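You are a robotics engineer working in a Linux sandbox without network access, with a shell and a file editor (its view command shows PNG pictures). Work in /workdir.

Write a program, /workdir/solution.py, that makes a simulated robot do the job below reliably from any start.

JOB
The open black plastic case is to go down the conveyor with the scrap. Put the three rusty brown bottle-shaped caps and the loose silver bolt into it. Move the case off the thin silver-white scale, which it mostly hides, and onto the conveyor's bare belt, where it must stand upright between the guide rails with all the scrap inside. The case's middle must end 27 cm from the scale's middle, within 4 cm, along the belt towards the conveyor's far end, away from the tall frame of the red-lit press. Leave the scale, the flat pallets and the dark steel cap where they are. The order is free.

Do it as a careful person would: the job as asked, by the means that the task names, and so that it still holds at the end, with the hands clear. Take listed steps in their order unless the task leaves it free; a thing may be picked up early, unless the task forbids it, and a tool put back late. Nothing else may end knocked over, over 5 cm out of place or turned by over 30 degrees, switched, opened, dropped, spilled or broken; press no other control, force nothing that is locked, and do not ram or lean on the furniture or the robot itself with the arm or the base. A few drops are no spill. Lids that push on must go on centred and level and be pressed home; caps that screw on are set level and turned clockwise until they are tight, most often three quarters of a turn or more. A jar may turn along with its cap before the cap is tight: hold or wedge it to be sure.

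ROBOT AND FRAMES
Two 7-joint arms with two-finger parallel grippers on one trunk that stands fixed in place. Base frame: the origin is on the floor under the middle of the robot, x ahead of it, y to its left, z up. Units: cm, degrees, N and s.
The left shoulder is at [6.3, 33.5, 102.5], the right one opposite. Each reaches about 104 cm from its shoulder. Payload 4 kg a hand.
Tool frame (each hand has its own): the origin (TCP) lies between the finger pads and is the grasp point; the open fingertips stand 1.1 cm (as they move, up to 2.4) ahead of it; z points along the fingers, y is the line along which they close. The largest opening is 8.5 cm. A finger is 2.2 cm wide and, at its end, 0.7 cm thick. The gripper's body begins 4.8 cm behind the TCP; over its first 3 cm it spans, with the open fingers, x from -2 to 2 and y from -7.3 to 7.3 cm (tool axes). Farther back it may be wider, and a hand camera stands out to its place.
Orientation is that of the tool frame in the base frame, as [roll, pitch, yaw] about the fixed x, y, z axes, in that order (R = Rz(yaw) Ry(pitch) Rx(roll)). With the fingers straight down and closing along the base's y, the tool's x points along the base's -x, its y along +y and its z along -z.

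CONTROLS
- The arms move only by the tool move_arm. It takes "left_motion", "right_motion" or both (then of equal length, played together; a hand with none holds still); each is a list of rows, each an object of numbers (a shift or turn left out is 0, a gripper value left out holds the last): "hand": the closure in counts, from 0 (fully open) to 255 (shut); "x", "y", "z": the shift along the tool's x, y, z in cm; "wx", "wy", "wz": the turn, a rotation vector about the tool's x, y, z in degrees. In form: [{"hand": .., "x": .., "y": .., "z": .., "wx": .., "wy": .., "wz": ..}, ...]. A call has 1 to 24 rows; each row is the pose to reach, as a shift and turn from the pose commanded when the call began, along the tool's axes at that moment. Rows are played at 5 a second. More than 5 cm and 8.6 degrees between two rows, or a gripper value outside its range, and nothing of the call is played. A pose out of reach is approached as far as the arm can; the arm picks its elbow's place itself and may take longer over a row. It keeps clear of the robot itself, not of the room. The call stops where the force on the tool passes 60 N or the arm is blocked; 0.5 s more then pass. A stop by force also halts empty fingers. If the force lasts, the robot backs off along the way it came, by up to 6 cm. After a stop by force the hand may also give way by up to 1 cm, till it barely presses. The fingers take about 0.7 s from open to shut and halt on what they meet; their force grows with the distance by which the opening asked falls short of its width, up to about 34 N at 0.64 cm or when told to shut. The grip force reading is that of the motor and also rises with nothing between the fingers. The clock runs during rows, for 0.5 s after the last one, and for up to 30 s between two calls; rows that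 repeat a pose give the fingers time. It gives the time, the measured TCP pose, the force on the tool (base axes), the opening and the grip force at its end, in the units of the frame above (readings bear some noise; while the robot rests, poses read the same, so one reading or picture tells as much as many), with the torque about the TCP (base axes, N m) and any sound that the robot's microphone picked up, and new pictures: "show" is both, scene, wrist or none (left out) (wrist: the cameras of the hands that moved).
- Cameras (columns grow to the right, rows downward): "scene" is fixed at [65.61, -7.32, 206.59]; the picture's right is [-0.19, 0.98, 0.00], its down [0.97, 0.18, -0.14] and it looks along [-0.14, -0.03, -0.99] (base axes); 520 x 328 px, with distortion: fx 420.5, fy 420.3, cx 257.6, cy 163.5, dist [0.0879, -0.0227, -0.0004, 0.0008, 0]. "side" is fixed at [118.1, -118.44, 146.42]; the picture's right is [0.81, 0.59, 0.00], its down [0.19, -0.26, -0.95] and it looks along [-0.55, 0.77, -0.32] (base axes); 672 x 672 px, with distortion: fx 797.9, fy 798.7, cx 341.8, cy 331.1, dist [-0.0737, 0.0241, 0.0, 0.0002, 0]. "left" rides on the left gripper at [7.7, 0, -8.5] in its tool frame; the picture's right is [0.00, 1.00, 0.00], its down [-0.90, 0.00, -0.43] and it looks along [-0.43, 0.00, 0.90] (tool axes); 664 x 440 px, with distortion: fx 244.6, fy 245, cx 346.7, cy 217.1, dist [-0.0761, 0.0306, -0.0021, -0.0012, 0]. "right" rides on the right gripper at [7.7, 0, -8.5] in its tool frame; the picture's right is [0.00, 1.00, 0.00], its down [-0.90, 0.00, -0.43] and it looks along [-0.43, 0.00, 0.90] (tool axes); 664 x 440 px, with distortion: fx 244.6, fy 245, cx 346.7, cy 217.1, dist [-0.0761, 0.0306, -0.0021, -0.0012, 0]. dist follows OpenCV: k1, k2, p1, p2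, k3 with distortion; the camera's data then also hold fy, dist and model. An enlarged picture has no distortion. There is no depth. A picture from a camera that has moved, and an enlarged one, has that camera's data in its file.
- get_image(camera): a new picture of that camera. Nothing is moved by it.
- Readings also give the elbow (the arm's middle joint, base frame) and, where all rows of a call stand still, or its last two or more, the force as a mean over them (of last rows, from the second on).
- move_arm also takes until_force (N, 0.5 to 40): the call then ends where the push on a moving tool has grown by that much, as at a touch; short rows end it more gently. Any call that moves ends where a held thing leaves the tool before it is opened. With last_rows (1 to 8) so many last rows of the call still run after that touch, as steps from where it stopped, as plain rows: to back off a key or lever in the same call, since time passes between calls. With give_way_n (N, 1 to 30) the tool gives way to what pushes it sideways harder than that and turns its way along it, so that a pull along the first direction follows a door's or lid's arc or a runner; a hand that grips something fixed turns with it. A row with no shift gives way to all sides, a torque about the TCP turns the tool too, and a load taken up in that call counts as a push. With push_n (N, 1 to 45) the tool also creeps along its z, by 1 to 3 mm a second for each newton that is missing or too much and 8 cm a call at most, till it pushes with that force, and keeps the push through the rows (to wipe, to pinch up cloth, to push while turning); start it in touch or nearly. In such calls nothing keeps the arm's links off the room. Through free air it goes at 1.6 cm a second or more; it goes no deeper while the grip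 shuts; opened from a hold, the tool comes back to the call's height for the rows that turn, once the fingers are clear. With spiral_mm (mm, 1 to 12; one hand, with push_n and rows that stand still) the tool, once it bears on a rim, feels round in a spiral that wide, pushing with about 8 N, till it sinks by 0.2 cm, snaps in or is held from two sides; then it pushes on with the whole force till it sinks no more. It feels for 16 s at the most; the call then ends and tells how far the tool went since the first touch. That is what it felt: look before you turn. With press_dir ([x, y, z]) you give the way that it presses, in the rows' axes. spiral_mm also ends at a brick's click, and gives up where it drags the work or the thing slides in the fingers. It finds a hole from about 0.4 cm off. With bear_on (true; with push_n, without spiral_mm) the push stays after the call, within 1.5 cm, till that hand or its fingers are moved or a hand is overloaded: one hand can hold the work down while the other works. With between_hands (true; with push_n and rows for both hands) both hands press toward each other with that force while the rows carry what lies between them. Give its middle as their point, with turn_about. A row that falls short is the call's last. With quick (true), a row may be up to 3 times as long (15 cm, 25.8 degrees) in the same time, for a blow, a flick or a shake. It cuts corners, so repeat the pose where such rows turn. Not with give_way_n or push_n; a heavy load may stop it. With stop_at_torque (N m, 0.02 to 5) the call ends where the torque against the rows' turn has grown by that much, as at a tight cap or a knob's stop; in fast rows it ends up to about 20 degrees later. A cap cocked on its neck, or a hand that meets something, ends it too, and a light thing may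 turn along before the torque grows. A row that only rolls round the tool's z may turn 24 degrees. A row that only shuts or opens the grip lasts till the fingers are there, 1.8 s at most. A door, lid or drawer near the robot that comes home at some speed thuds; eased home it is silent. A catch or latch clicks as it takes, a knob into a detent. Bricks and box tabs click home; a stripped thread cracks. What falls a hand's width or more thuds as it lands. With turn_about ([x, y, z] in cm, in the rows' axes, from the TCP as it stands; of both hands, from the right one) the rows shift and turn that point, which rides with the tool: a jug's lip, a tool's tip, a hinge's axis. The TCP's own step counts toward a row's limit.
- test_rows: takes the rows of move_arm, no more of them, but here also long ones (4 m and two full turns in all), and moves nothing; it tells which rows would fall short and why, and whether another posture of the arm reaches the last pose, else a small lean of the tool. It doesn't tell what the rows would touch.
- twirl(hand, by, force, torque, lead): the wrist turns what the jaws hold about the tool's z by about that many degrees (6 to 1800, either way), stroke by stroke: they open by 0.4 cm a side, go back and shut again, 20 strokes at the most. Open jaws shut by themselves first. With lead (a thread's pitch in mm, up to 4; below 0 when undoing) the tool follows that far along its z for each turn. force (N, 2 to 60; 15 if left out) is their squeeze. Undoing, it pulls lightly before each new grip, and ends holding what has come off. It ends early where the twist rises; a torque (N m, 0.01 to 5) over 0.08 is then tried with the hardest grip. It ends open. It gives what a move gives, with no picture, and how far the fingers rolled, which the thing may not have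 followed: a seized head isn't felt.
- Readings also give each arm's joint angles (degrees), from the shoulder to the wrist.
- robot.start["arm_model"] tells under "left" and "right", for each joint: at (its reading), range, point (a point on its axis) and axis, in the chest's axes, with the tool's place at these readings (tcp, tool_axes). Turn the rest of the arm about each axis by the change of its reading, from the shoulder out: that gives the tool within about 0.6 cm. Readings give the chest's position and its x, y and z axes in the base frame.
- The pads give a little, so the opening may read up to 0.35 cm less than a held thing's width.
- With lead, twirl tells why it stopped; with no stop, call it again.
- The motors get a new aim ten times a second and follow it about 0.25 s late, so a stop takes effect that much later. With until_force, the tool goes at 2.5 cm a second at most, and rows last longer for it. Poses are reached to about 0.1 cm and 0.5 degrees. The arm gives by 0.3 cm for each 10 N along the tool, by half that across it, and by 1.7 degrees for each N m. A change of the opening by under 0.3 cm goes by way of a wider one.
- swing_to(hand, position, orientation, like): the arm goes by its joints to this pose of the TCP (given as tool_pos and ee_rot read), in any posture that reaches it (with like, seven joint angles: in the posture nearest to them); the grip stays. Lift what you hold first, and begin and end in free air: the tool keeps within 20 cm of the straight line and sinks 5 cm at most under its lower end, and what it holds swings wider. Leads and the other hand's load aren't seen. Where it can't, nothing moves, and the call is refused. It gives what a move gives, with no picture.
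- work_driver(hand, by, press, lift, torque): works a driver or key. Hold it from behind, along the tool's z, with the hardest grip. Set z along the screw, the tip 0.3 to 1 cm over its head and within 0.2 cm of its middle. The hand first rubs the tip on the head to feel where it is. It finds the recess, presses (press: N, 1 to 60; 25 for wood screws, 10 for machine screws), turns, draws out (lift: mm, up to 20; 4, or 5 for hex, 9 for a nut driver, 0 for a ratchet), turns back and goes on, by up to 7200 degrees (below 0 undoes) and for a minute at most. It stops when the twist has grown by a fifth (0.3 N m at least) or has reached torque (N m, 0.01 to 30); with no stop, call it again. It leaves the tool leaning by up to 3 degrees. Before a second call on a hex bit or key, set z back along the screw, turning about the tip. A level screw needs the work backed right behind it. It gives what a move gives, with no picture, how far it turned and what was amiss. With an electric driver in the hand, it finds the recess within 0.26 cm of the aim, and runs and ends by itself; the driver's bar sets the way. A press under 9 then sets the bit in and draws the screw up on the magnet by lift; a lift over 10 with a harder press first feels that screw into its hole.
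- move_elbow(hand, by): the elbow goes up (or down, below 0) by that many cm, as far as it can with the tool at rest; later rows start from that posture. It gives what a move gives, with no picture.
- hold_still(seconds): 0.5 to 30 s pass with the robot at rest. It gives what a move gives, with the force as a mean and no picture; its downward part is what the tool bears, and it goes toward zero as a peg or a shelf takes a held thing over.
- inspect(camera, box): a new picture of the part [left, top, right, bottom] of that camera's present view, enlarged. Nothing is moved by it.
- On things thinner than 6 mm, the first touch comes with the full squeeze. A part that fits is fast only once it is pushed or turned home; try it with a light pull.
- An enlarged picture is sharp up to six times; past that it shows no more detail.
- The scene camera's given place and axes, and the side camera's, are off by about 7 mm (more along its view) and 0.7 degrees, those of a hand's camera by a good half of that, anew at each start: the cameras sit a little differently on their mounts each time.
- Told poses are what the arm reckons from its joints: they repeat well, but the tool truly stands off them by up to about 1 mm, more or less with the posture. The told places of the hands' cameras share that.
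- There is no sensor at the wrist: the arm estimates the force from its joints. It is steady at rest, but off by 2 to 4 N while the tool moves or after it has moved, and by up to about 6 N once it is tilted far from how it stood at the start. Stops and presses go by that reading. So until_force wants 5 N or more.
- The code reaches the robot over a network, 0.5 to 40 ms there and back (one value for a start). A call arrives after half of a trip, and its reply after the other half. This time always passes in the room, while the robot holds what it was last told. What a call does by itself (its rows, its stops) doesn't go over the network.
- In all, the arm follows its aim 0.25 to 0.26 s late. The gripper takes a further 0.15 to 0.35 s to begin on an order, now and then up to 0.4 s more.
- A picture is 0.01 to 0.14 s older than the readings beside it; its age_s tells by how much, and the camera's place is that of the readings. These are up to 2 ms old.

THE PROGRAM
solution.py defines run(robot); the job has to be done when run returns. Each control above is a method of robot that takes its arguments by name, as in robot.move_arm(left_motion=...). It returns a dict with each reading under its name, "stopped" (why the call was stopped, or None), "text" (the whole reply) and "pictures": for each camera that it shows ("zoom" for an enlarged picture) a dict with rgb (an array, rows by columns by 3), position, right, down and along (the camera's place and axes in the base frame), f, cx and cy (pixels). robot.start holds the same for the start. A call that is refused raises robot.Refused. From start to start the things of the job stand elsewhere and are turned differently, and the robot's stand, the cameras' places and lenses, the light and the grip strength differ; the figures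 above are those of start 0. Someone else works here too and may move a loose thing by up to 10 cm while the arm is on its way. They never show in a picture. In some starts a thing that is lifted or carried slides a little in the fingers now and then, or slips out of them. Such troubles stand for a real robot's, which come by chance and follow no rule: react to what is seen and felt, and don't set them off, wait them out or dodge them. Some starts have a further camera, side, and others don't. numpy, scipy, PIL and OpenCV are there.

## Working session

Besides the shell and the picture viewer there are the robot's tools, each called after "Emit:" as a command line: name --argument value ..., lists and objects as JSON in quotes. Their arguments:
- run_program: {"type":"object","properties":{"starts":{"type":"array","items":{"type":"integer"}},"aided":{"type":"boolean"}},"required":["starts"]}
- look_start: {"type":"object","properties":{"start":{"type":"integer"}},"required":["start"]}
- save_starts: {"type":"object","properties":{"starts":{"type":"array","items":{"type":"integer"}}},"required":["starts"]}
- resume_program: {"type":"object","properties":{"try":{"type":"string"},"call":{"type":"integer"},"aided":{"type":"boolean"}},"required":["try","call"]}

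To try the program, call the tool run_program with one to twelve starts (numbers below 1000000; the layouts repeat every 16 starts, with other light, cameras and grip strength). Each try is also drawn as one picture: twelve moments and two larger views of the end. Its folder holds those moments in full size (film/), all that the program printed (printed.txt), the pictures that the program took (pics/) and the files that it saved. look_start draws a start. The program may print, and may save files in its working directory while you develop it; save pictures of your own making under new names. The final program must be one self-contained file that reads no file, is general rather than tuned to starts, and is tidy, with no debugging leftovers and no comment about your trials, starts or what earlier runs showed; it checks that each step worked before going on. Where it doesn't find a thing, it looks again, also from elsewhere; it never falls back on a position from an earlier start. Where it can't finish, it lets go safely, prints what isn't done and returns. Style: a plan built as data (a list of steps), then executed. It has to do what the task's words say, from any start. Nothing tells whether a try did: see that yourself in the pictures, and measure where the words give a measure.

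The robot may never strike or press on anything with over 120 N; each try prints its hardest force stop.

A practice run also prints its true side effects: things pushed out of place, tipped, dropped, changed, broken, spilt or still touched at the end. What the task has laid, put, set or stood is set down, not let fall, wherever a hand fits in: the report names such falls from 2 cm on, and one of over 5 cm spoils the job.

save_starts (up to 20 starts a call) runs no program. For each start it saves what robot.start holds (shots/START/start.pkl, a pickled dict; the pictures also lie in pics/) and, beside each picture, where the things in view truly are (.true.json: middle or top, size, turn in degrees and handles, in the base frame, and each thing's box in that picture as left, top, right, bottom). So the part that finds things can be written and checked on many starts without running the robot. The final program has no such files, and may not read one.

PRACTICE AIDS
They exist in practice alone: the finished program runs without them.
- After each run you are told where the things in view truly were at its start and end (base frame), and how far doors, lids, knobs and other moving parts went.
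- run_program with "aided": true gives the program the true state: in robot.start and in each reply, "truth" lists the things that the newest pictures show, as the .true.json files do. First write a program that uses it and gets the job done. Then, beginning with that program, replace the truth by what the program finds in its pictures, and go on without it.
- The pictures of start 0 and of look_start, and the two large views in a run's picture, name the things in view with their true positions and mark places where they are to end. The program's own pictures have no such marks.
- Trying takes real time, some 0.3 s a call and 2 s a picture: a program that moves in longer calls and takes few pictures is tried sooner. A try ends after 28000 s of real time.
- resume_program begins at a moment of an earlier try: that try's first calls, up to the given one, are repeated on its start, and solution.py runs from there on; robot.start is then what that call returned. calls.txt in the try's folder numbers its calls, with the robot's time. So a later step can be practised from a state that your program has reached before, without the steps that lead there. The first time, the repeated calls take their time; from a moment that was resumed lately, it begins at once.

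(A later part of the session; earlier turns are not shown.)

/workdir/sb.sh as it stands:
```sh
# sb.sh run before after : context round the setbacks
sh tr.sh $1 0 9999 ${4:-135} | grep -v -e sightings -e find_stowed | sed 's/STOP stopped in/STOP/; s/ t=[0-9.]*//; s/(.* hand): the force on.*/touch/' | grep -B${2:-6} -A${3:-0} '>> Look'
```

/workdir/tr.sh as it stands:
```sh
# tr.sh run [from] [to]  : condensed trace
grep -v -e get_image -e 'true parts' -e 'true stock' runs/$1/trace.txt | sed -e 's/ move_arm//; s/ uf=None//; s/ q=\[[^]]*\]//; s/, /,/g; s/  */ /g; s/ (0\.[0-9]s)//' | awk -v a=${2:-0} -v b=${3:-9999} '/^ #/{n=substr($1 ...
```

Emit:
run_program --starts '[96,97,98,99,100,101,102,103,104,105,109,111]' --aided true

```text
start 96: the program ran to its end; ended at 282 s after 121 calls; force stops 0; side effects: none; picture: runs/013_start96/film.png
truly, at the start (base frame, cm): rusty cap middle [59.9, -37.0, 87.4], turned -58.0 degrees; left reject bin middle [68.3, -19.9, 92.1], turned 0.0 degrees; rusty cap middle [62.8, 40.3, 89.4], turned 75.0 degrees; rusty cap middle [68.8, 24.5, 87.4], turned -128.0 degrees; bolt middle [59.4, 31.9, 84.4], turned 164.0 degrees; side conveyor middle [56.9, 3.7, 45.2], turned 0.0 degrees
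truly, at the end (base frame, cm): rusty cap middle [73.1, 9.3, 87.8], turned -133.0 degrees; left reject bin middle [66.8, 9.5, 90.2], turned 1.0 degrees; rusty cap middle [68.5, 12.7, 87.8], turned 30.0 degrees; rusty cap middle [63.6, 16.4, 87.8], turned -70.0 degrees; bolt middle [64.0, 7.3, 84.8], turned 150.0 degrees; side conveyor middle [56.9, 3.7, 45.2], turned 0.0 degrees; stock steel cap middle [61.3, 61.0, 89.4], turned 0.0 degrees; conveyor pallet middle [67.2, 41.9, 86.2], turned 1.0 degrees; conveyor pallet middle [69.1, -51.2, 86.2], turned 1.0 degrees; conveyor pallet middle [66.8, 60.5, 86.2], turned 1.0 degrees; conveyor pallet middle [69.5, -69.9, 86.2], turned 1.0 degrees; conveyor pallet middle [66.4, 79.2, 86.2], turned 1.0 degrees
truly, parts that move: parts scale tare button slides from 0 (shut) to 2 (open) mm: 1.9 at the start, -0 to 2 on the way, -0 at the end
Done: the case stands at its goal with all the scrap in it.

start 97: the program ran to its end; ended at 289 s after 131 calls; force stops 0; side effects: none; picture: runs/013_start97/film.png
truly, at the start (base frame, cm): rusty cap middle [62.9, -36.6, 87.4], turned -61.0 degrees; left reject bin middle [65.5, -20.3, 92.1], turned 0.0 degrees; rusty cap middle [60.6, 45.5, 89.4], turned 156.0 degrees; rusty cap middle [64.1, 26.1, 87.4], turned -177.0 degrees; bolt middle [60.0, 5.8, 84.4], turned -164.0 degrees; side conveyor middle [56.9, -1.3, 45.2], turned 0.0 degrees
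truly, at the end (base frame, cm): rusty cap middle [65.3, 15.9, 87.8], turned -57.0 degrees; left reject bin middle [65.2, 9.0, 90.2], turned 1.0 degrees; rusty cap middle [65.5, 3.1, 87.8], turned 126.0 degrees; rusty cap middle [60.2, 11.8, 87.8], turned 153.0 degrees; bolt middle [62.3, 5.7, 84.8], turned -135.0 degrees; side conveyor middle [56.9, -1.3, 45.2], turned 0.0 degrees; stock steel cap middle [58.5, 60.7, 89.4], turned 0.0 degrees; conveyor pallet middle [66.3, -51.6, 86.2], turned 1.0 degrees; conveyor pallet middle [64.4, 41.6, 86.2], turned 1.0 degrees; conveyor pallet middle [64.0, 60.2, 86.2], turned 1.0 degrees; conveyor pallet middle [66.7, -70.2, 86.2], turned 1.0 degrees; conveyor pallet middle [63.6, 78.8, 86.2], turned 1.0 degrees
truly, parts that move: parts scale tare button slides from 0 (shut) to 2 (open) mm: 1.9 at the start, -0 to 2 on the way, -0 at the end
Done: the case stands at its goal with all the scrap in it.

start 98: the program ran to its end; ended at 283 s after 121 calls; force stops 0; side effects: none; picture: runs/013_start98/film.png
truly, at the start (base frame, cm): rusty cap middle [57.9, -39.5, 87.4], turned -14.0 degrees; left reject bin middle [65.5, -21.8, 92.1], turned 0.0 degrees; rusty cap middle [72.8, 38.9, 89.4], turned 6.0 degrees; rusty cap middle [65.0, 14.0, 87.4], turned -171.0 degrees; bolt middle [59.4, 25.2, 84.4], turned 167.0 degrees; side conveyor middle [56.9, -1.3, 45.2], turned 0.0 degrees
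truly, at the end (base frame, cm): rusty cap middle [68.3, 7.6, 87.8], turned 0.0 degrees; left reject bin middle [65.3, 7.9, 90.2], turned 1.0 degrees; rusty cap middle [62.1, 8.9, 87.8], turned 5.0 degrees; rusty cap middle [64.5, 3.0, 87.8], turned 99.0 degrees; bolt middle [63.2, 14.9, 84.8], turned -133.0 degrees; side conveyor middle [56.9, -1.3, 45.2], turned 0.0 degrees; stock steel cap middle [58.5, 59.1, 89.4], turned 0.0 degrees; conveyor pallet middle [66.3, -53.1, 86.2], turned 1.0 degrees; conveyor pallet middle [64.4, 40.0, 86.2], turned 1.0 degrees; conveyor pallet middle [64.0, 58.6, 86.2], turned 1.0 degrees; conveyor pallet middle [66.7, -71.8, 86.2], turned 1.0 degrees; conveyor pallet middle [63.6, 77.3, 86.2], turned 1.0 degrees; parts scale middle [65.5, -18.9, 84.4], turned 180.0 degrees
truly, parts that move: parts scale tare button slides from 0 (shut) to 2 (open) mm: 1.9 at the start, -0 to 2 on the way, -0 at the end
Done: the case stands at its goal with all the scrap in it.

start 99: the program ran to its end; ended at 309 s after 135 calls; force stops 0; side effects: none; picture: runs/013_start99/film.png
truly, at the start (base frame, cm): rusty cap middle [58.6, -35.8, 87.4], turned -162.0 degrees; left reject bin middle [65.5, -16.4, 92.1], turned 0.0 degrees; rusty cap middle [72.5, 46.5, 89.4], turned -105.0 degrees; rusty cap middle [74.3, 13.2, 87.4], turned 42.0 degrees; bolt middle [53.6, -2.1, 84.4], turned -92.0 degrees; side conveyor middle [56.9, 3.7, 45.2], turned 0.0 degrees; parts scale middle [65.5, -13.5, 84.4], turned 180.0 degrees
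truly, at the end (base frame, cm): rusty cap middle [64.0, 12.7, 87.8], turned -147.0 degrees; left reject bin middle [64.9, 12.8, 90.2], turned 1.0 degrees; rusty cap middle [71.9, 15.9, 87.8], turned -120.0 degrees; rusty cap middle [61.7, 19.5, 87.8], turned 131.0 degrees; bolt middle [59.8, 10.3, 84.8], turned -63.0 degrees; side conveyor middle [56.9, 3.7, 45.2], turned 0.0 degrees; stock steel cap middle [58.5, 64.5, 89.4], turned 0.0 degrees; conveyor pallet middle [64.4, 45.4, 86.2], turned 1.0 degrees; conveyor pallet middle [66.3, -47.7, 86.2], turned 1.0 degrees; conveyor pallet middle [64.0, 64.0, 86.2], turned 1.0 degrees; conveyor pallet middle [66.7, -66.4, 86.2], turned 1.0 degrees
truly, parts that move: parts scale tare button slides from 0 (shut) to 2 (open) mm: 1.9 at the start, -0 to 2 on the way, -0 at the end
Done: the case stands at its goal with all the scrap in it.

start 100: the program ran to its end; ended at 290 s after 123 calls; force stops 0; side effects: none; picture: runs/013_start100/film.png
truly, at the start (base frame, cm): rusty cap middle [72.7, -40.9, 87.4], turned 42.0 degrees; left reject bin middle [65.5, -22.6, 92.1], turned 0.0 degrees; rusty cap middle [66.0, 35.0, 89.4], turned 10.0 degrees; rusty cap middle [68.6, -3.4, 87.4], turned 81.0 degrees; bolt middle [67.1, 9.9, 84.4], turned 128.0 degrees; side conveyor middle [56.9, -1.3, 45.2], turned 0.0 degrees
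truly, at the end (base frame, cm): rusty cap middle [63.1, 7.7, 87.8], turned 72.0 degrees; left reject bin middle [65.1, 6.8, 90.2], turned 1.0 degrees; rusty cap middle [68.2, 9.6, 87.8], turned 11.0 degrees; rusty cap middle [63.9, 14.7, 87.8], turned -159.0 degrees; bolt middle [66.2, 1.9, 84.8], turned 120.0 degrees; side conveyor middle [56.9, -1.3, 45.2], turned 0.0 degrees; stock steel cap middle [58.5, 58.3, 89.4], turned 0.0 degrees; conveyor pallet middle [66.3, -53.9, 86.2], turned 1.0 degrees; conveyor pallet middle [64.0, 57.8, 86.2], turned 1.0 degrees; conveyor pallet middle [64.4, 39.2, 86.2], turned 1.0 degrees; conveyor pallet middle [66.7, -72.6, 86.2], turned 1.0 degrees; conveyor pallet middle [63.6, 76.5, 86.2], turned 1.0 degrees; parts scale middle [65.5, -19.7, 84.4], turned 180.0 degrees
truly, parts that move: parts scale tare button slides from 0 (shut) to 2 (open) mm: 1.9 at the start, -0 to 2 on the way, -0 at the end
Done: the case stands at its goal with all the scrap in it.

start 101: the program ran to its end; ended at 343 s after 168 calls; force stops 0; side effects: none; picture: runs/013_start101/film.png
truly, at the start (base frame, cm): rusty cap middle [57.9, -50.5, 87.4], turned -131.0 degrees; left reject bin middle [65.5, -33.3, 92.1], turned 0.0 degrees; rusty cap middle [57.4, 26.8, 89.4], turned -78.0 degrees; rusty cap middle [69.4, 2.9, 87.4], turned -96.0 degrees; bolt middle [56.0, -6.5, 84.4], turned 147.0 degrees; side conveyor middle [56.9, -6.3, 45.2], turned 0.0 degrees
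truly, at the end (base frame, cm): rusty cap middle [64.2, -9.9, 87.8], turned 109.0 degrees; left reject bin middle [64.9, -3.9, 90.2], turned 1.0 degrees; rusty cap middle [69.8, -1.9, 87.8], turned 8.0 degrees; rusty cap middle [63.9, 3.9, 87.8], turned -35.0 degrees; bolt middle [50.7, -12.5, 84.7], turned 114.0 degrees; side conveyor middle [56.9, -6.3, 45.2], turned 0.0 degrees; stock steel cap middle [58.5, 47.7, 89.4], turned 0.0 degrees; conveyor pallet middle [64.0, 47.2, 86.2], turned 1.0 degrees; conveyor pallet middle [63.6, 65.8, 86.2], turned 1.0 degrees; conveyor pallet middle [66.3, -64.6, 86.2], turned 1.0 degrees; parts scale middle [65.5, -30.4, 84.4], turned 180.0 degrees; conveyor pallet middle [64.4, 28.5, 86.2], turned 1.0 degrees; parts scale tare button middle [60.0, -21.8, 85.4], slid to -0.0 (shut 0.0, open 0.2)
truly, parts that move: parts scale tare button slides from 0 (shut) to 2 (open) mm: 1.9 at the start, -0 to 2 on the way, -0 at the end
Looking again: stopped in row 8 (right hand): the held thing left the tool; the commanded pose is now the measured one
Not done: a bolt wasn't found

start 102: the program ran to its end; ended at 322 s after 142 calls; force stops 0; side effects: none; picture: runs/013_start102/film.png
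truly, at the start (base frame, cm): rusty cap middle [76.0, -42.3, 87.4], turned 29.0 degrees; left reject bin middle [70.5, -23.3, 92.1], turned 0.0 degrees; rusty cap middle [70.0, 34.2, 89.4], turned 176.0 degrees; rusty cap middle [77.7, 22.4, 87.4], turned -102.0 degrees; bolt middle [62.0, 7.1, 84.4], turned 77.0 degrees; side conveyor middle [61.9, -1.3, 45.2], turned 0.0 degrees
truly, at the end (base frame, cm): rusty cap middle [75.2, 11.4, 85.7], turned -53.0 degrees; left reject bin middle [70.2, 6.1, 90.2], turned 1.0 degrees; rusty cap middle [68.2, 4.0, 87.8], turned -165.0 degrees; rusty cap middle [75.4, 3.0, 87.8], turned -66.0 degrees; bolt middle [67.3, 11.2, 84.8], turned 47.0 degrees; side conveyor middle [61.9, -1.3, 45.2], turned 0.0 degrees; stock steel cap middle [63.5, 57.7, 89.4], turned 0.0 degrees; conveyor pallet middle [69.0, 57.2, 86.2], turned 1.0 degrees; conveyor pallet middle [71.3, -54.6, 86.2], turned 1.0 degrees; conveyor pallet middle [69.4, 38.6, 86.2], turned 1.0 degrees; conveyor pallet middle [71.7, -73.2, 86.2], turned 1.0 degrees; conveyor pallet middle [68.6, 75.8, 86.2], turned 1.0 degrees; parts scale middle [70.5, -20.4, 84.4], turned 180.0 degrees
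truly, parts that move: parts scale tare button slides from 0 (shut) to 2 (open) mm: 1.9 at the start, -0 to 2 on the way, -0 at the end
Looking again: stopped in row 13 (right hand): the held thing left the tool; the commanded pose is now the measured one
Done: the case stands at its goal with all the scrap in it.

start 103: the program ran to its end; ended at 275 s after 122 calls; force stops 0; side effects: none; picture: runs/013_start103/film.png
truly, at the start (base frame, cm): rusty cap middle [58.6, -50.4, 87.4], turned -75.0 degrees; left reject bin middle [65.5, -31.0, 92.1], turned 0.0 degrees; rusty cap middle [72.4, 30.8, 89.4], turned -46.0 degrees; rusty cap middle [72.9, -11.1, 87.4], turned 56.0 degrees; bolt middle [59.5, 16.8, 84.4], turned -68.0 degrees; side conveyor middle [56.9, -11.3, 45.2], turned 0.0 degrees
truly, at the end (base frame, cm): rusty cap middle [68.7, 4.6, 87.8], turned -62.0 degrees; left reject bin middle [64.8, -1.6, 90.2], turned 1.0 degrees; rusty cap middle [62.4, -1.6, 87.8], turned -116.0 degrees; rusty cap middle [63.9, -7.8, 87.8], turned -80.0 degrees; bolt middle [62.0, 4.8, 84.8], turned -46.0 degrees; side conveyor middle [56.9, -11.3, 45.2], turned 0.0 degrees; stock steel cap middle [58.5, 49.9, 89.4], turned 0.0 degrees; conveyor pallet middle [64.0, 49.4, 86.2], turned 1.0 degrees; conveyor pallet middle [66.3, -62.3, 86.2], turned 1.0 degrees; conveyor pallet middle [64.4, 30.8, 86.2], turned 1.0 degrees; conveyor pallet middle [63.6, 68.1, 86.2], turned 1.0 degrees; parts scale middle [65.5, -28.1, 84.4], turned 180.0 degrees; parts scale tare button middle [60.0, -19.5, 85.4], slid to -0.0 (shut 0.0, open 0.2)
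truly, parts that move: parts scale tare button slides from 0 (shut) to 2 (open) mm: 1.9 at the start, -0 to 2 on the way, -0 at the end
Done: the case stands at its goal with all the scrap in it.

start 104: the program ran to its end; ended at 293 s after 140 calls; force stops 0; side effects: none; picture: runs/013_start104/film.png
truly, at the start (base frame, cm): rusty cap middle [82.7, 25.4, 87.4], turned 8.0 degrees; left reject bin middle [61.2, 31.4, 92.1], turned 45.0 degrees; rusty cap middle [19.7, 76.6, 89.4], turned -56.0 degrees; rusty cap middle [44.6, 62.6, 87.4], turned 47.0 degrees; bolt middle [53.5, 52.4, 84.4], turned -154.0 degrees; side conveyor middle [41.1, 39.3, 45.2], turned 45.0 degrees; parts scale middle [59.2, 33.4, 84.4], turned -135.0 degrees
truly, at the end (base frame, cm): rusty cap middle [44.2, 47.1, 87.8], turned -69.0 degrees; left reject bin middle [39.8, 51.5, 90.2], turned 46.0 degrees; rusty cap middle [33.2, 56.2, 87.8], turned 29.0 degrees; rusty cap middle [44.0, 57.3, 87.8], turned 47.0 degrees; bolt middle [43.4, 52.2, 84.8], turned -179.0 degrees; side conveyor middle [41.1, 39.3, 45.2], turned 45.0 degrees; parts scale tare button middle [49.2, 35.6, 85.4], slid to -0.0 (shut 0.0, open 0.2); parts scale middle [59.2, 33.4, 84.4], turned -135.0 degrees
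truly, parts that move: parts scale tare button slides from 0 (shut) to 2 (open) mm: 1.9 at the start, -0 to 2 on the way, -0 at the end
Looking again: the fingers didn't get hold of the bolt
Done: the case stands at its goal with all the scrap in it.

start 105: the program ran to its end; ended at 263 s after 119 calls; force stops 0; side effects: none; picture: runs/013_start105/film.png
truly, at the start (base frame, cm): rusty cap middle [73.5, -47.0, 87.4], turned 170.0 degrees; left reject bin middle [65.5, -27.2, 92.1], turned 0.0 degrees; rusty cap middle [67.0, 36.7, 89.4], turned -83.0 degrees; rusty cap middle [69.9, 7.2, 87.4], turned 113.0 degrees; bolt middle [58.0, -2.7, 84.4], turned 47.0 degrees; side conveyor middle [56.9, -6.3, 45.2], turned 0.0 degrees
truly, at the end (base frame, cm): rusty cap middle [68.8, 7.2, 87.8], turned 155.0 degrees; left reject bin middle [64.9, 2.4, 90.2], turned 1.0 degrees; rusty cap middle [69.2, -1.7, 87.8], turned -144.0 degrees; rusty cap middle [61.9, 8.3, 87.8], turned -158.0 degrees; bolt middle [61.4, -1.8, 84.8], turned 46.0 degrees; side conveyor middle [56.9, -6.3, 45.2], turned 0.0 degrees; stock steel cap middle [58.5, 53.8, 89.4], turned 0.0 degrees; conveyor pallet middle [64.0, 53.3, 86.2], turned 1.0 degrees; conveyor pallet middle [66.3, -58.5, 86.2], turned 1.0 degrees; conveyor pallet middle [64.4, 34.6, 86.2], turned 1.0 degrees; conveyor pallet middle [63.6, 71.9, 86.2], turned 1.0 degrees; parts scale middle [65.5, -24.3, 84.4], turned 180.0 degrees; conveyor pallet middle [66.7, -77.1, 86.2], turned 1.0 degrees
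truly, parts that move: parts scale tare button slides from 0 (shut) to 2 (open) mm: 1.9 at the start, -0 to 2 on the way, -0 at the end
Done: the case stands at its goal with all the scrap in it.

start 109: the program ran to its end; ended at 276 s after 122 calls; force stops 0; side effects: none; picture: runs/013_start109/film.png
truly, at the start (base frame, cm): rusty cap middle [60.5, -50.4, 87.4], turned 167.0 degrees; left reject bin middle [65.5, -31.9, 92.1], turned 0.0 degrees; rusty cap middle [68.9, 33.6, 89.4], turned -61.0 degrees; rusty cap middle [57.9, -3.9, 87.4], turned 95.0 degrees; bolt middle [73.4, -3.0, 84.4], turned 100.0 degrees; side conveyor middle [56.9, -11.3, 45.2], turned 0.0 degrees
truly, at the end (base frame, cm): rusty cap middle [69.0, 3.7, 87.8], turned 137.0 degrees; left reject bin middle [65.0, -2.5, 90.2], turned 1.0 degrees; rusty cap middle [58.9, -3.6, 87.8], turned -136.0 degrees; rusty cap middle [64.2, -8.6, 87.8], turned -25.0 degrees; bolt middle [61.2, 5.1, 84.8], turned 134.0 degrees; side conveyor middle [56.9, -11.3, 45.2], turned 0.0 degrees; stock steel cap middle [58.5, 49.1, 89.4], turned 0.0 degrees; conveyor pallet middle [64.0, 48.6, 86.2], turned 1.0 degrees; conveyor pallet middle [66.3, -63.2, 86.2], turned 1.0 degrees; conveyor pallet middle [63.6, 67.2, 86.2], turned 1.0 degrees; conveyor pallet middle [64.4, 29.9, 86.2], turned 1.0 degrees; parts scale middle [65.5, -29.0, 84.4], turned 180.0 degrees; parts scale tare button middle [60.0, -20.4, 85.4], slid to -0.0 (shut 0.0, open 0.2)
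truly, parts that move: parts scale tare button slides from 0 (shut) to 2 (open) mm: 1.9 at the start, -0 to 2 on the way, -0 at the end
Done: the case stands at its goal with all the scrap in it.

start 111: the program ran to its end; ended at 423 s after 182 calls; force stops 0; side effects: none; picture: runs/013_start111/film.png
truly, at the start (base frame, cm): rusty cap middle [57.3, -48.7, 87.4], turned 72.0 degrees; left reject bin middle [65.5, -28.7, 92.1], turned 0.0 degrees; rusty cap middle [59.8, 36.2, 89.4], turned 59.0 degrees; rusty cap middle [57.1, 1.7, 87.4], turned 83.0 degrees; bolt middle [60.3, 19.1, 84.4], turned 57.0 degrees; side conveyor middle [56.9, -1.3, 45.2], turned 0.0 degrees
truly, at the end (base frame, cm): rusty cap middle [70.5, -0.3, 87.8], turned 101.0 degrees; left reject bin middle [64.8, 0.7, 90.2], turned 1.0 degrees; rusty cap middle [65.9, 8.5, 87.8], turned 56.0 degrees; rusty cap middle [63.6, -5.3, 87.8], turned -22.0 degrees; bolt middle [61.3, 5.7, 84.8], turned 120.0 degrees; side conveyor middle [56.9, -1.3, 45.2], turned 0.0 degrees; stock steel cap middle [58.5, 52.2, 89.4], turned 0.0 degrees; conveyor pallet middle [64.0, 51.7, 86.2], turned 1.0 degrees; conveyor pallet middle [66.3, -60.1, 86.2], turned 1.0 degrees; conveyor pallet middle [64.4, 33.1, 86.2], turned 1.0 degrees; conveyor pallet middle [63.6, 70.3, 86.2], turned 1.0 degrees; parts scale middle [65.5, -25.8, 84.4], turned 180.0 degrees; parts scale tare button middle [60.0, -17.2, 85.4], slid to -0.0 (shut 0.0, open 0.2); conveyor pallet middle [66.7, -78.7, 86.2], turned 1.0 degrees
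truly, parts that move: parts scale tare button slides from 0 (shut) to 2 (open) mm: 1.9 at the start, -0 to 2 on the way, -0 at the end
Looking again: there is no room to set the cap down
Looking again: the cap isn't to be seen in the case
Done: the case stands at its goal with all the scrap in it.
```

```bash
cd /workdir && rm -rf runs/013*/pics; sh sb.sh 013_start101 22 14 170; cat show.py; cat tl.py
```

```text
 #8 right rows=7 p=[59.45,-55.41,113.94] F=[-1.5,-0.8,0.1] w=8.52/0.1 
 #10 right rows=13 p=[59.48,-9.29,114.3] F=[-1.1,-2.2,-1.9] w=8.52/0.0 
 locate SCALE_END [ 65.56 -30.29 83.5 ] 0.6 score 1.00
 #12 right rows=11 p=[54.98,-49.04,115.44] F=[0.7,-1.1,-2.8] w=8.52/0.0 
 #13 left rows=9 p=[58.92,17.55,114.09] F=[3.7,-2.7,-0.2] w=8.52/0.1 
 take_stock (1.0s) loose ['cap|[69.4 3.1 83.5]6','cap|[ 57.9 -50.4 83.5]8','cap|[57.2 26.8 85.5]142','bolt_[56. -6.8 83.5]145'] stowed [] others ['cap|[58.5 47.4 85.5]110
 best_case_grip right [ 55.75 -32.3 96.1 90.23 -0. 0. ] 0.00
 make_plan (2.0s) [('stow','bolt_[56. -6.8 83.5]145'),('stow','cap|[69.4 3.1 83.5]6'),('move case',None),('stow','cap|[ 57.9 -50.4 83.5]8'),('stow','cap|[57.2 26.8 85.5]1
 #15 left rows=9 p=[54.93,49.09,115.48] F=[0.9,-2.8,0.6] w=8.52/0.0 
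 #16 right rows=12 p=[56.09,-6.9,103.65] F=[-0.1,-1.3,-2.0] w=8.52/0.0 
 sight True bolt_[55.9 -6.5 83.5]149
 #18 right rows=2 p=[56.06,-6.91,103.71] F=[0.0,0.6,-4.2] w=3.6/0.1 
 #19 right rows=22 uf=7.0 p=[56.31,-6.64,92.67] F=[-1.8,-1.2,-3.0] w=3.6/0.0 
 sight True bolt_[56.1 -6.6 83.5]149
 reach_for right [ 56.38 -6.76 86.23 329.33 -10. 0. ] open 3.6 cost 1.53
 #21 right rows=17 uf=7.0 p=[56.37,-6.72,86.25] F=[-3.3,0.5,1.1] w=3.6/0.2 
 #22 right rows=2 p=[56.38,-6.71,86.25] F=[-3.3,1.6,0.3] w=0.96/32.7 
 true bolt [56.0,-6.5,84.4] 148.0 1
 #23 right rows=8 p=[56.37,-6.82,94.28] F=[-0.5,1.1,-1.8] w=0.96/32.8 
 true bolt [56.0,-6.6,92.4] 148.0 4
 #24 right rows=12 p=[58.1,-13.16,105.08] F=[-0.2,-3.1,-2.8] w=0.0/26.5 STOP row 8 (right hand): the held thing left the tool; the commanded pose is now
 true bolt [50.7,-12.5,84.7] 114.0 60
>> Looking again: stopped in row 8 (right hand): the held thing left the tool; the commanded pose is now the measured one
 #25 right rows=2 p=[57.92,-12.81,105.05] F=[-1.8,-1.2,-2.5] w=8.52/0.1 
 #26 right rows=9 p=[60.06,-32.31,114.17] F=[-1.8,0.2,-2.3] w=8.52/0.1 
 locate CASE_INSIDE [ 65.54 -32.36 85.3 ] -0.0 score 0.76
 #28 right rows=7 p=[60.69,-55.53,114.22] F=[-2.1,-0.5,0.0] w=8.52/0.1 
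 #30 right rows=13 p=[59.58,-9.42,114.14] F=[-2.3,-2.2,-1.0] w=8.52/0.0 
 #32 right rows=11 p=[55.09,-49.04,115.46] F=[-1.3,0.8,-1.8] w=8.52/0.0 
 #33 left rows=9 p=[58.96,17.64,114.17] F=[3.2,-1.8,-1.3] w=8.52/0.0 
 take_stock loose ['cap|[69.5 3.1 83.5]-7','cap|[57.2 26.8 85.5]-23','cap|[ 57.9 -50.4 83.5]-36'] stowed [] others ['cap|[58.5 47.5 85.5]80'] pallets [[64.3,28.4],[66.7,-
 #35 left rows=10 p=[53.77,49.51,113.61] F=[2.1,-2.0,-0.5] w=8.52/0.0 
 #37 left rows=8 p=[54.45,23.33,113.59] F=[2.0,-2.7,-0.5] w=8.52/0.1 
 #39 left rows=8 p=[52.91,-2.56,113.45] F=[2.7,-1.0,0.2] w=8.52/0.0 
 #41 left rows=14 p=[55.26,48.87,115.45] F=[0.7,0.5,-0.8] w=8.52/0.1 
 #42 right rows=7 p=[55.68,-28.52,113.6] F=[-2.4,-1.4,-1.0] w=8.52/0.1 
 #44 right rows=8 p=[54.11,-54.62,113.36] F=[-2.1,0.2,-0.4] w=8.52/0.1 
from tl import *
L=Log(sys.argv[1]); ns=[int(a) for a in sys.argv[2:]]
sheet([bgr(L.view(n)) for n in ns],2 if len(ns)>1 else 1,labels=ns)
import glob,pickle,time,sys
exec(''.join(open(f).read() for f in sorted(glob.glob('/workdir/src/p*.py'))))
from util import sheet,load
import util
def truth(T):
    c=[t for t in T if 'bin' in t['name']][0]; cv=[t for t in T if 'side conv' in t['name']][0]
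    belt=Place([*cv['centre'][:2],83.5],cv['yaw']).moved(8.0); belt=belt.moved(y=belt.into([0,0,0])[1])
    return belt,Place([*c['centre'][:2],85.3],c['yaw']).moved(y=.9)
def starts(): return sorted(int(f.split('/')[-1]) for f in glob.glob('/workdir/shots/*'))
def flat(v,place,ax,ra,rb,k):
    A,B=np.meshgrid(np.arange(*ra,1/k),np.arange(*rb,1/k)); P=np.zeros(A.shape+(3,)); P[...,ax[0]]=A; P[...,ax[1]]=B
    return cv2.remap(v.rgb,v.pixels(place.out(P)).astype(np.float32),None,cv2.INTER_CUBIC)[:,:,::-1].copy()
def datasets():
    C=pickle.load(open('/workdir/cal.pkl','rb'))
    for f in sorted(glob.glob('runs/00[67]*/data.pkl')):
        D=pickle.load(open(f,'rb')); V={}
        for k,r in D.items():
            for h in('left','right'):
                if h in r['pictures'] and (f,h) in C and k!='start':
                    v=View(r['pictures'][h]).corrected(C[f,h]); v.clear[245:,:280]=0; v.clear[245:,410:]=0; v.clear[365:]=0; V[k]=v
        T={}
        for r in D.values():
            for t in r['truth']: T[t['name'],tuple(t['centre'])]=t
        yield f[9:-9],D,V,list(T.values())
np.set_printoptions(precision=2,suppress=True,linewidth=200)
def err(p,q): return np.r_[q.into(p.at)[:2],wrap(p.yaw-q.yaw)]
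def unpack(o):
    o=dict(o); o['pictures']={c:dict(p,rgb=cv2.imdecode(p['rgb'],1)) for c,p in o['pictures'].items()}; return o
class Log:
    """replay helper: L=Log('008_start1'); L.view(7)"""
    def __init__(s,name):
        s.start,s.calls=pickle.load(open(f'/workdir/runs/{name}/log.pkl','rb')); s.start=unpack(s.start); s.name=name; s.cal={}
    def rep(s,n): return unpack(s.calls[n-1][2])
    def pics(s): return [i+1 for i,(n,k,o) in enumerate(s.calls) if n=='get_image' and k['camera'] in('left','right')]
    def view(s,n,held=None):
        side=s.calls[n-1][1]['camera']; r=s.rep(n)
        if side not in('left','right'): return View(r['pictures'][side])
        if side not in s.cal:
            first=[i for i in s.pics() if s.calls[i-1][1]['camera']==side][0]
            s.cal[side]=mount_error([s.start['pictures'][side],s.rep(first)['pictures'][side]])
        a=Arm(s,side); a.reading=next((o for _,_,o in s.calls[:n][::-1] if not isinstance(o,str) and side+'_grip_width' in o),s.start); a.camera_error=s.cal[side]; a.picture=lambda: r['pictures'][side]
        return a.view(held)
def bgr(v,g=1): return (255*(v.rgb[:,:,::-1]/255.)**g).astype(np.uint8).copy()
def LT(start):
    """true layout at the start"""
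    T={}
    for s in (start%16,):
        for t in load(s)[1]: T[t['name'],tuple(np.round(t['centre']))]=t
    T=list(T.values()); belt,case=truth(T); scale=case.level_at(83.5).moved(y=2)
    belt=Place(belt.out([0.45,0,0]),belt.yaw+1.25)
    pal=[scale.moved(x,y,1.25) for x,y in((-1.1,59),(-1.5,77.6),(-1.9,96.2),(-2.3,114.8),(.8,-34.2),(1.2,-52.8),(1.6,-71.4),(2,-90))]
    w=World(belt,case,scale,pal)
    w.loose=[Part('cap',Place([*t['centre'][:2],t['centre'][2]-3.9]),True) for t in T if 'rusty' in t['name']]+[Part('bolt',Place([*t['centre'][:2],83.5],t['yaw'])) for t in T if t['name']=='bolt']
    w.others=[Part('cap',scale.moved(-7,78.1,z=2),True)]
    return w
def ps(p): return f"{p.kind}{'|' if p.standing else '_'}{p.at.round(1)}{wrap(p.place.yaw):.0f}"
def surveys(pat='009*'):
    import os
    for f in sorted(glob.glob(f'/workdir/runs/{pat}/log.pkl')):
        name=f.split('/')[-2]; L=Log(name); yield int(name.split('start')[1]),L
def draw(im,v,ol,place,col):
    for p in v.pixels(place.out(ol.points)).reshape(-1,2): cv2.circle(im,tuple(np.round(p).astype(int)),1,col,-1)
    return im
```

```bash
cd /workdir && sh sb.sh 013_start111 30 6 170; echo ======; sh sb.sh 013_start104 12 0 170
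```

```text
 #104 left rows=13 p=[65.38,8.52,106.38] F=[-1.5,1.1,-1.5] w=3.67/25.7 
 true rusty cap [65.4,8.4,105.9] 43.0 3
 case_in_place False [ 0.14 -0.12 -0. ] 0.33
 #106 left rows=17 p=[58.66,1.54,114.14] F=[-0.7,0.5,-0.4] w=3.67/26.2 
 true rusty cap [58.8,1.6,113.6] -48.0 17
 locate CASE_INSIDE [64.92 1.79 82.71] 0.7 score 0.69
 #108 left rows=17 p=[64.94,8.87,106.41] F=[-1.2,-0.9,-1.3] w=3.67/26.6 
 true rusty cap [65.0,8.8,105.9] 43.0 2
 case_in_place False [-0.35 -0.3 0. ] 0.38
 #110 left rows=17 p=[59.1,1.66,114.29] F=[-0.7,0.7,0.5] w=3.67/26.2 
 true rusty cap [59.2,1.7,113.8] -48.0 17
 locate CASE_INSIDE [64.89 1.34 82.71] 0.5 score 0.62
 #112 left rows=17 p=[65.93,8.35,106.28] F=[-0.2,0.8,-1.6] w=3.67/25.9 
 true rusty cap [66.0,8.3,105.8] 43.0 4
 case_in_place False [-0.33 0.12 0. ] 0.27
 #114 left rows=17 p=[59.18,1.14,114.24] F=[-0.7,0.6,-0.8] w=3.67/25.8 
 true rusty cap [59.3,1.2,113.7] -48.0 17
 locate CASE_INSIDE [64.84 1.82 82.71] 0.5 score 0.70
 #116 left rows=17 p=[64.82,8.85,106.38] F=[-2.7,0.6,0.5] w=3.67/25.6 
 true rusty cap [64.9,8.8,105.9] 43.0 2
 case_in_place False [-0.64 -0.34 0. ] 0.33
 #118 left rows=17 p=[59.08,1.79,114.12] F=[-0.7,0.5,-1.9] w=3.67/25.9 
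 true rusty cap [59.2,1.8,113.6] -48.0 17
 locate CASE_INSIDE [64.95 1.78 82.71] 0.4 score 0.69
 #120 left rows=17 p=[64.95,8.74,106.41] F=[-1.8,-0.1,-0.7] w=3.67/26.2 
 true rusty cap [65.0,8.7,105.9] 42.0 2
 case_in_place False [-0.74 -0.29 0. ] 0.35
 #122 left rows=17 p=[59.19,1.57,114.18] F=[-1.9,-0.1,-0.9] w=3.67/25.9 
 true rusty cap [59.3,1.6,113.7] -48.0 17
 locate CASE_INSIDE [64.89 1.33 82.71] 0.7 score 0.64
>> Looking again: there is no room to set the cap down
 #124 left rows=19 p=[60.41,42.25,106.23] F=[-0.8,0.5,-0.5] w=3.67/25.8 
 true rusty cap [60.5,42.2,105.7] 58.0 0
 #125 left rows=17 uf=7.0 p=[60.37,42.26,97.84] F=[-2.7,-0.3,0.3] w=3.67/25.4 
 true rusty cap [60.4,42.2,97.3] 58.0 0
 #126 left rows=17 uf=7.0 p=[60.29,42.34,89.54] F=[-1.1,1.5,-0.1] w=3.67/25.5 
 true rusty cap [60.4,42.3,89.0] 58.0 0
--
 #152 left rows=16 p=[65.52,8.71,106.32] F=[-1.6,0.9,-2.0] w=3.53/25.3 
 true rusty cap [65.6,8.8,105.8] 56.0 3
 case_in_place False [-0.25 -0.3 0. ] 0.37
 #154 left rows=17 p=[58.72,1.72,114.06] F=[-1.3,0.6,-2.1] w=3.53/25.2 
 true rusty cap [59.0,1.7,113.5] -35.0 17
 true rusty cap [59.0,1.7,113.6] -35.0 17
 locate CASE_INSIDE [64.88 1.36 82.71] 0.6 score 0.66
 #156 left rows=17 p=[65.93,8.34,106.43] F=[-2.5,-0.7,-1.7] w=3.53/25.6 
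 true rusty cap [66.0,8.4,105.9] 56.0 4
 case_in_place False [-0.32 0.11 0. ] 0.32
 #158 left rows=17 p=[59.11,1.22,114.21] F=[0.0,1.5,-0.4] w=3.53/25.5 
 true rusty cap [59.4,1.2,113.7] -35.0 17
 locate CASE_INSIDE [64.83 1.41 82.71] 0.5 score 0.64
 #160 left rows=17 p=[65.85,8.45,106.38] F=[-1.0,0.3,-1.4] w=3.53/24.6 
 true rusty cap [65.9,8.5,105.8] 56.0 4
 case_in_place True [-0.58 0.1 0. ] 0.48
 #162 left rows=18 uf=7.0 p=[65.74,8.36,97.5] F=[0.6,0.2,-0.6] w=3.53/25.3 
 true rusty cap [65.8,8.4,96.9] 56.0 2
 #163 left rows=17 uf=7.0 p=[65.75,8.44,89.1] F=[0.1,0.6,-0.6] w=3.53/25.2 
 true rusty cap [65.8,8.5,88.6] 56.0 0
 #164 left rows=8 uf=7.0 p=[65.8,8.45,88.37] F=[-1.0,1.0,-1.6] w=3.53/25.2 STOP row 7 touch
 true rusty cap [65.9,8.5,87.8] 56.0 0
 #165 left rows=5 uf=7.0 p=[65.8,8.45,88.36] F=[-1.1,1.7,0.0] w=3.53/24.5 STOP row 4 touch
 #166 left rows=2 p=[65.8,8.45,88.36] F=[-1.3,0.8,-0.7] w=4.92/0.0 
 #167 left rows=8 p=[65.86,8.55,103.69] F=[-0.9,-0.2,-0.4] w=4.87/0.1 
 #168 left rows=2 p=[65.83,8.54,103.77] F=[-2.3,-0.1,-0.4] w=8.52/0.0 
 #169 left rows=17 p=[59.11,1.25,114.26] F=[0.3,0.3,0.7] w=8.47/0.1 
 locate CASE_INSIDE [64.9 1.83 82.71] 0.6 score 0.59
 locate (2.2s) CASE_INSIDE [64.73 1.56 83.5 ] 0.5 score 0.78
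 locate (2.2s) CASE_INSIDE [63.98 0.78 85.3 ] 0.4 score 0.09
>> Looking again: the cap isn't to be seen in the case
 #171 left rows=2 p=[58.97,1.46,114.25] F=[0.1,0.7,2.4] w=8.52/0.0 
 locate CASE_INSIDE [64.67 1.53 83.5 ] 0.5 score 0.77
 #173 left rows=13 p=[55.02,49.04,115.47] F=[-1.2,0.8,2.0] w=8.47/0.0 
 #174 right rows=8 p=[59.81,-21.62,114.3] F=[4.2,-1.4,2.2] w=8.52/0.1 
 #176 right rows=8 p=[55.07,-48.87,115.35] F=[3.2,-2.3,1.7] w=8.52/0.1 
 #177 left rows=8 p=[58.9,24.43,114.21] F=[1.1,0.6,0.0] w=8.47/0.2 
======
 #14 left rows=10 p=[53.31,52.23,103.89] F=[1.2,0.3,-0.4] w=8.52/0.0 
 sight True bolt_[53.2 52.3 83.5]26
 #16 left rows=2 p=[53.41,52.19,103.79] F=[0.7,-0.3,0.0] w=3.6/0.1 
 #17 left rows=12 uf=7.0 p=[53.26,52.24,97.93] F=[0.1,-0.3,-1.6] w=3.6/0.1 
 #18 left rows=11 uf=7.0 p=[53.25,52.34,92.66] F=[-0.3,-0.6,0.4] w=3.6/0.2 
 sight True bolt_[53.3 52.4 83.5]26
 reach_for left [ 53.34 52.39 86.15 386.2 0. 0. ] open 3.6 cost 2.04
 #20 left rows=17 uf=7.0 p=[53.28,52.42,86.14] F=[0.4,-0.8,0.1] w=3.6/0.1 
 true bolt [45.4,56.1,84.4] -158.0 0
 #21 left rows=2 p=[53.28,52.42,86.14] F=[0.3,-0.6,-0.4] w=0.0/17.4 
 #22 left rows=2 p=[53.28,52.42,86.14] F=[0.3,-0.4,-0.3] w=3.6/0.0 
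 #23 left rows=9 p=[53.35,52.41,94.19] F=[-0.6,-2.1,-0.7] w=3.6/0.1 
>> Looking again: the fingers didn't get hold of the bolt
```

```bash
cd /workdir && python3 show.py 013_start101 31 40 43 34; grep -n "CASE_INSIDE" runs/013_start111/trace.txt | head -12; sh tr.sh 013_start111 55 75 150 | grep -v sightings
```

```text
17:  locate (0.2s) CASE_INSIDE [ 65.24 -27.52  85.3 ] -0.3 score 0.19
18:  locate (2.2s) CASE_INSIDE [ 65.29 -27.78  83.5 ] -0.1 score 0.56
19:  locate (2.4s) CASE_INSIDE [ 65.31 -27.48  85.3 ] 0.1 score 0.19
69:  locate (0.2s) CASE_INSIDE [ 65.21 -27.74  84.52] -0.2 score 0.83
102:  locate (0.2s) CASE_INSIDE [ 65.22 -27.74  84.52] -0.1 score 0.82
139:  locate (0.2s) CASE_INSIDE [64.26  1.89 83.5 ] 0.4 score 0.30
140:  locate (2.5s) CASE_INSIDE [64.3   1.27 83.5 ] 0.2 score 0.24
141:  locate (2.5s) CASE_INSIDE [63.72  2.59 85.3 ] 1.0 score -0.14
144:  locate (0.2s) CASE_INSIDE [64.37  1.27 83.5 ] 0.5 score 0.18
145:  locate (2.5s) CASE_INSIDE [64.26  1.84 83.5 ] 0.1 score 0.32
146:  locate (2.4s) CASE_INSIDE [63.71  2.58 85.3 ] 1.0 score -0.12
178:  locate (0.2s) CASE_INSIDE [64.45  1.62 82.71] 0.5 score 0.84
 #56 right t=135.8 rows=9 p=[59.33,1.63,114.15] F=[2.6,-2.7,1.1] w=8.52/0.1 
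 sight False cap|[ 57.1 -48.8 83.5]-36
 sight True cap_[59.3 38. 85.5]98
 best_case_grip right [ 55.24 -27.76 95.38 89.85 0.24 0.35] 0.00
 #58 right t=139.8 rows=17 p=[55.23,-27.71,103.63] F=[1.7,-1.4,0.7] w=8.52/0.1 
 case_in_place True [ 0.13 -0.43 -0. ] 0.89
 #60 right t=141.4 rows=2 p=[55.21,-27.74,103.63] F=[1.9,-0.8,0.9] w=4.01/0.0 
 #61 right t=145.3 rows=17 uf=7.0 p=[55.28,-27.75,95.34] F=[2.1,-1.4,2.5] w=4.01/0.1 
 #62 right t=146.8 rows=2 p=[55.32,-27.73,95.39] F=[2.7,-2.0,0.8] w=0.41/23.0 
 true left reject bin [65.4,-28.7,92.1] 0.0 0
 true rusty cap [64.1,-34.7,89.6] -23.0 0
 true bolt [62.0,-23.6,86.6] 119.0 0
 #63 right t=148.3 rows=3 p=[55.2,-27.76,97.27] F=[2.8,-2.8,-6.4] w=0.41/23.2 
 true left reject bin [65.2,-28.8,93.6] 0.0 2
 true rusty cap [63.8,-34.8,91.2] -23.0 2
 true bolt [61.7,-23.8,88.2] 119.0 2
 #64 right t=153.9 rows=22 p=[54.52,1.57,99.23] F=[1.7,-0.6,-7.0] w=0.41/23.8 
 true left reject bin [64.6,0.8,95.8] 1.0 1
 true rusty cap [63.4,-5.2,93.3] -21.0 1
 true bolt [61.1,5.8,90.3] 120.0 1
 #65 right t=158.1 rows=18 uf=12 p=[54.54,1.52,94.05] F=[1.5,-2.0,-6.1] w=0.41/23.0 
 true left reject bin [64.6,0.6,90.6] 1.0 1
 true rusty cap [63.4,-5.4,88.2] -22.0 1
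 true bolt [61.1,5.5,85.1] 120.0 1
 #66 right t=159.9 rows=2 p=[54.63,1.54,94.04] F=[2.0,-1.9,1.0] w=4.01/0.0 
 true left reject bin [64.8,0.7,90.2] 1.0 0
 true rusty cap [63.6,-5.3,87.8] -22.0 0
 true bolt [61.3,5.7,84.8] 120.0 0
 #67 right t=162.2 rows=5 p=[54.62,1.48,103.73] F=[2.0,-1.5,0.8] w=4.01/0.0 
 #68 right t=163.9 rows=2 p=[54.62,1.5,103.7] F=[1.0,-2.4,1.4] w=8.52/0.1 
 #69 right t=167.8 rows=17 p=[58.9,1.67,114.2] F=[1.9,-0.5,-1.0] w=8.52/0.0 
 locate CASE_INSIDE [64.26 1.89 83.5 ] 0.4 score 0.30
 locate (2.5s) CASE_INSIDE [64.3 1.27 83.5 ] 0.2 score 0.24
 locate (2.5s) CASE_INSIDE [63.72 2.59 85.3 ] 1.0 score -0.14
 #71 right t=176.0 rows=2 p=[58.9,1.68,114.19] F=[2.6,-1.6,2.5] w=8.52/0.1 
 locate CASE_INSIDE [64.37 1.27 83.5 ] 0.5 score 0.18
 locate (2.5s) CASE_INSIDE [64.26 1.84 83.5 ] 0.1 score 0.32
 locate (2.4s) CASE_INSIDE [63.71 2.58 85.3 ] 1.0 score -0.12
 find_stowed_caps ['cap|[63.5 -5.4 83.1]-90']
 #73 right t=187.2 rows=14 p=[56.99,-48.77,103.72] F=[2.1,-0.3,1.3] w=8.52/0.0 
 sight True cap|[ 57.2 -48.7 83.5]-6
 #75 right t=188.6 rows=2 p=[56.97,-48.75,103.69] F=[2.9,-0.7,0.2] w=6.65/0.0 
```

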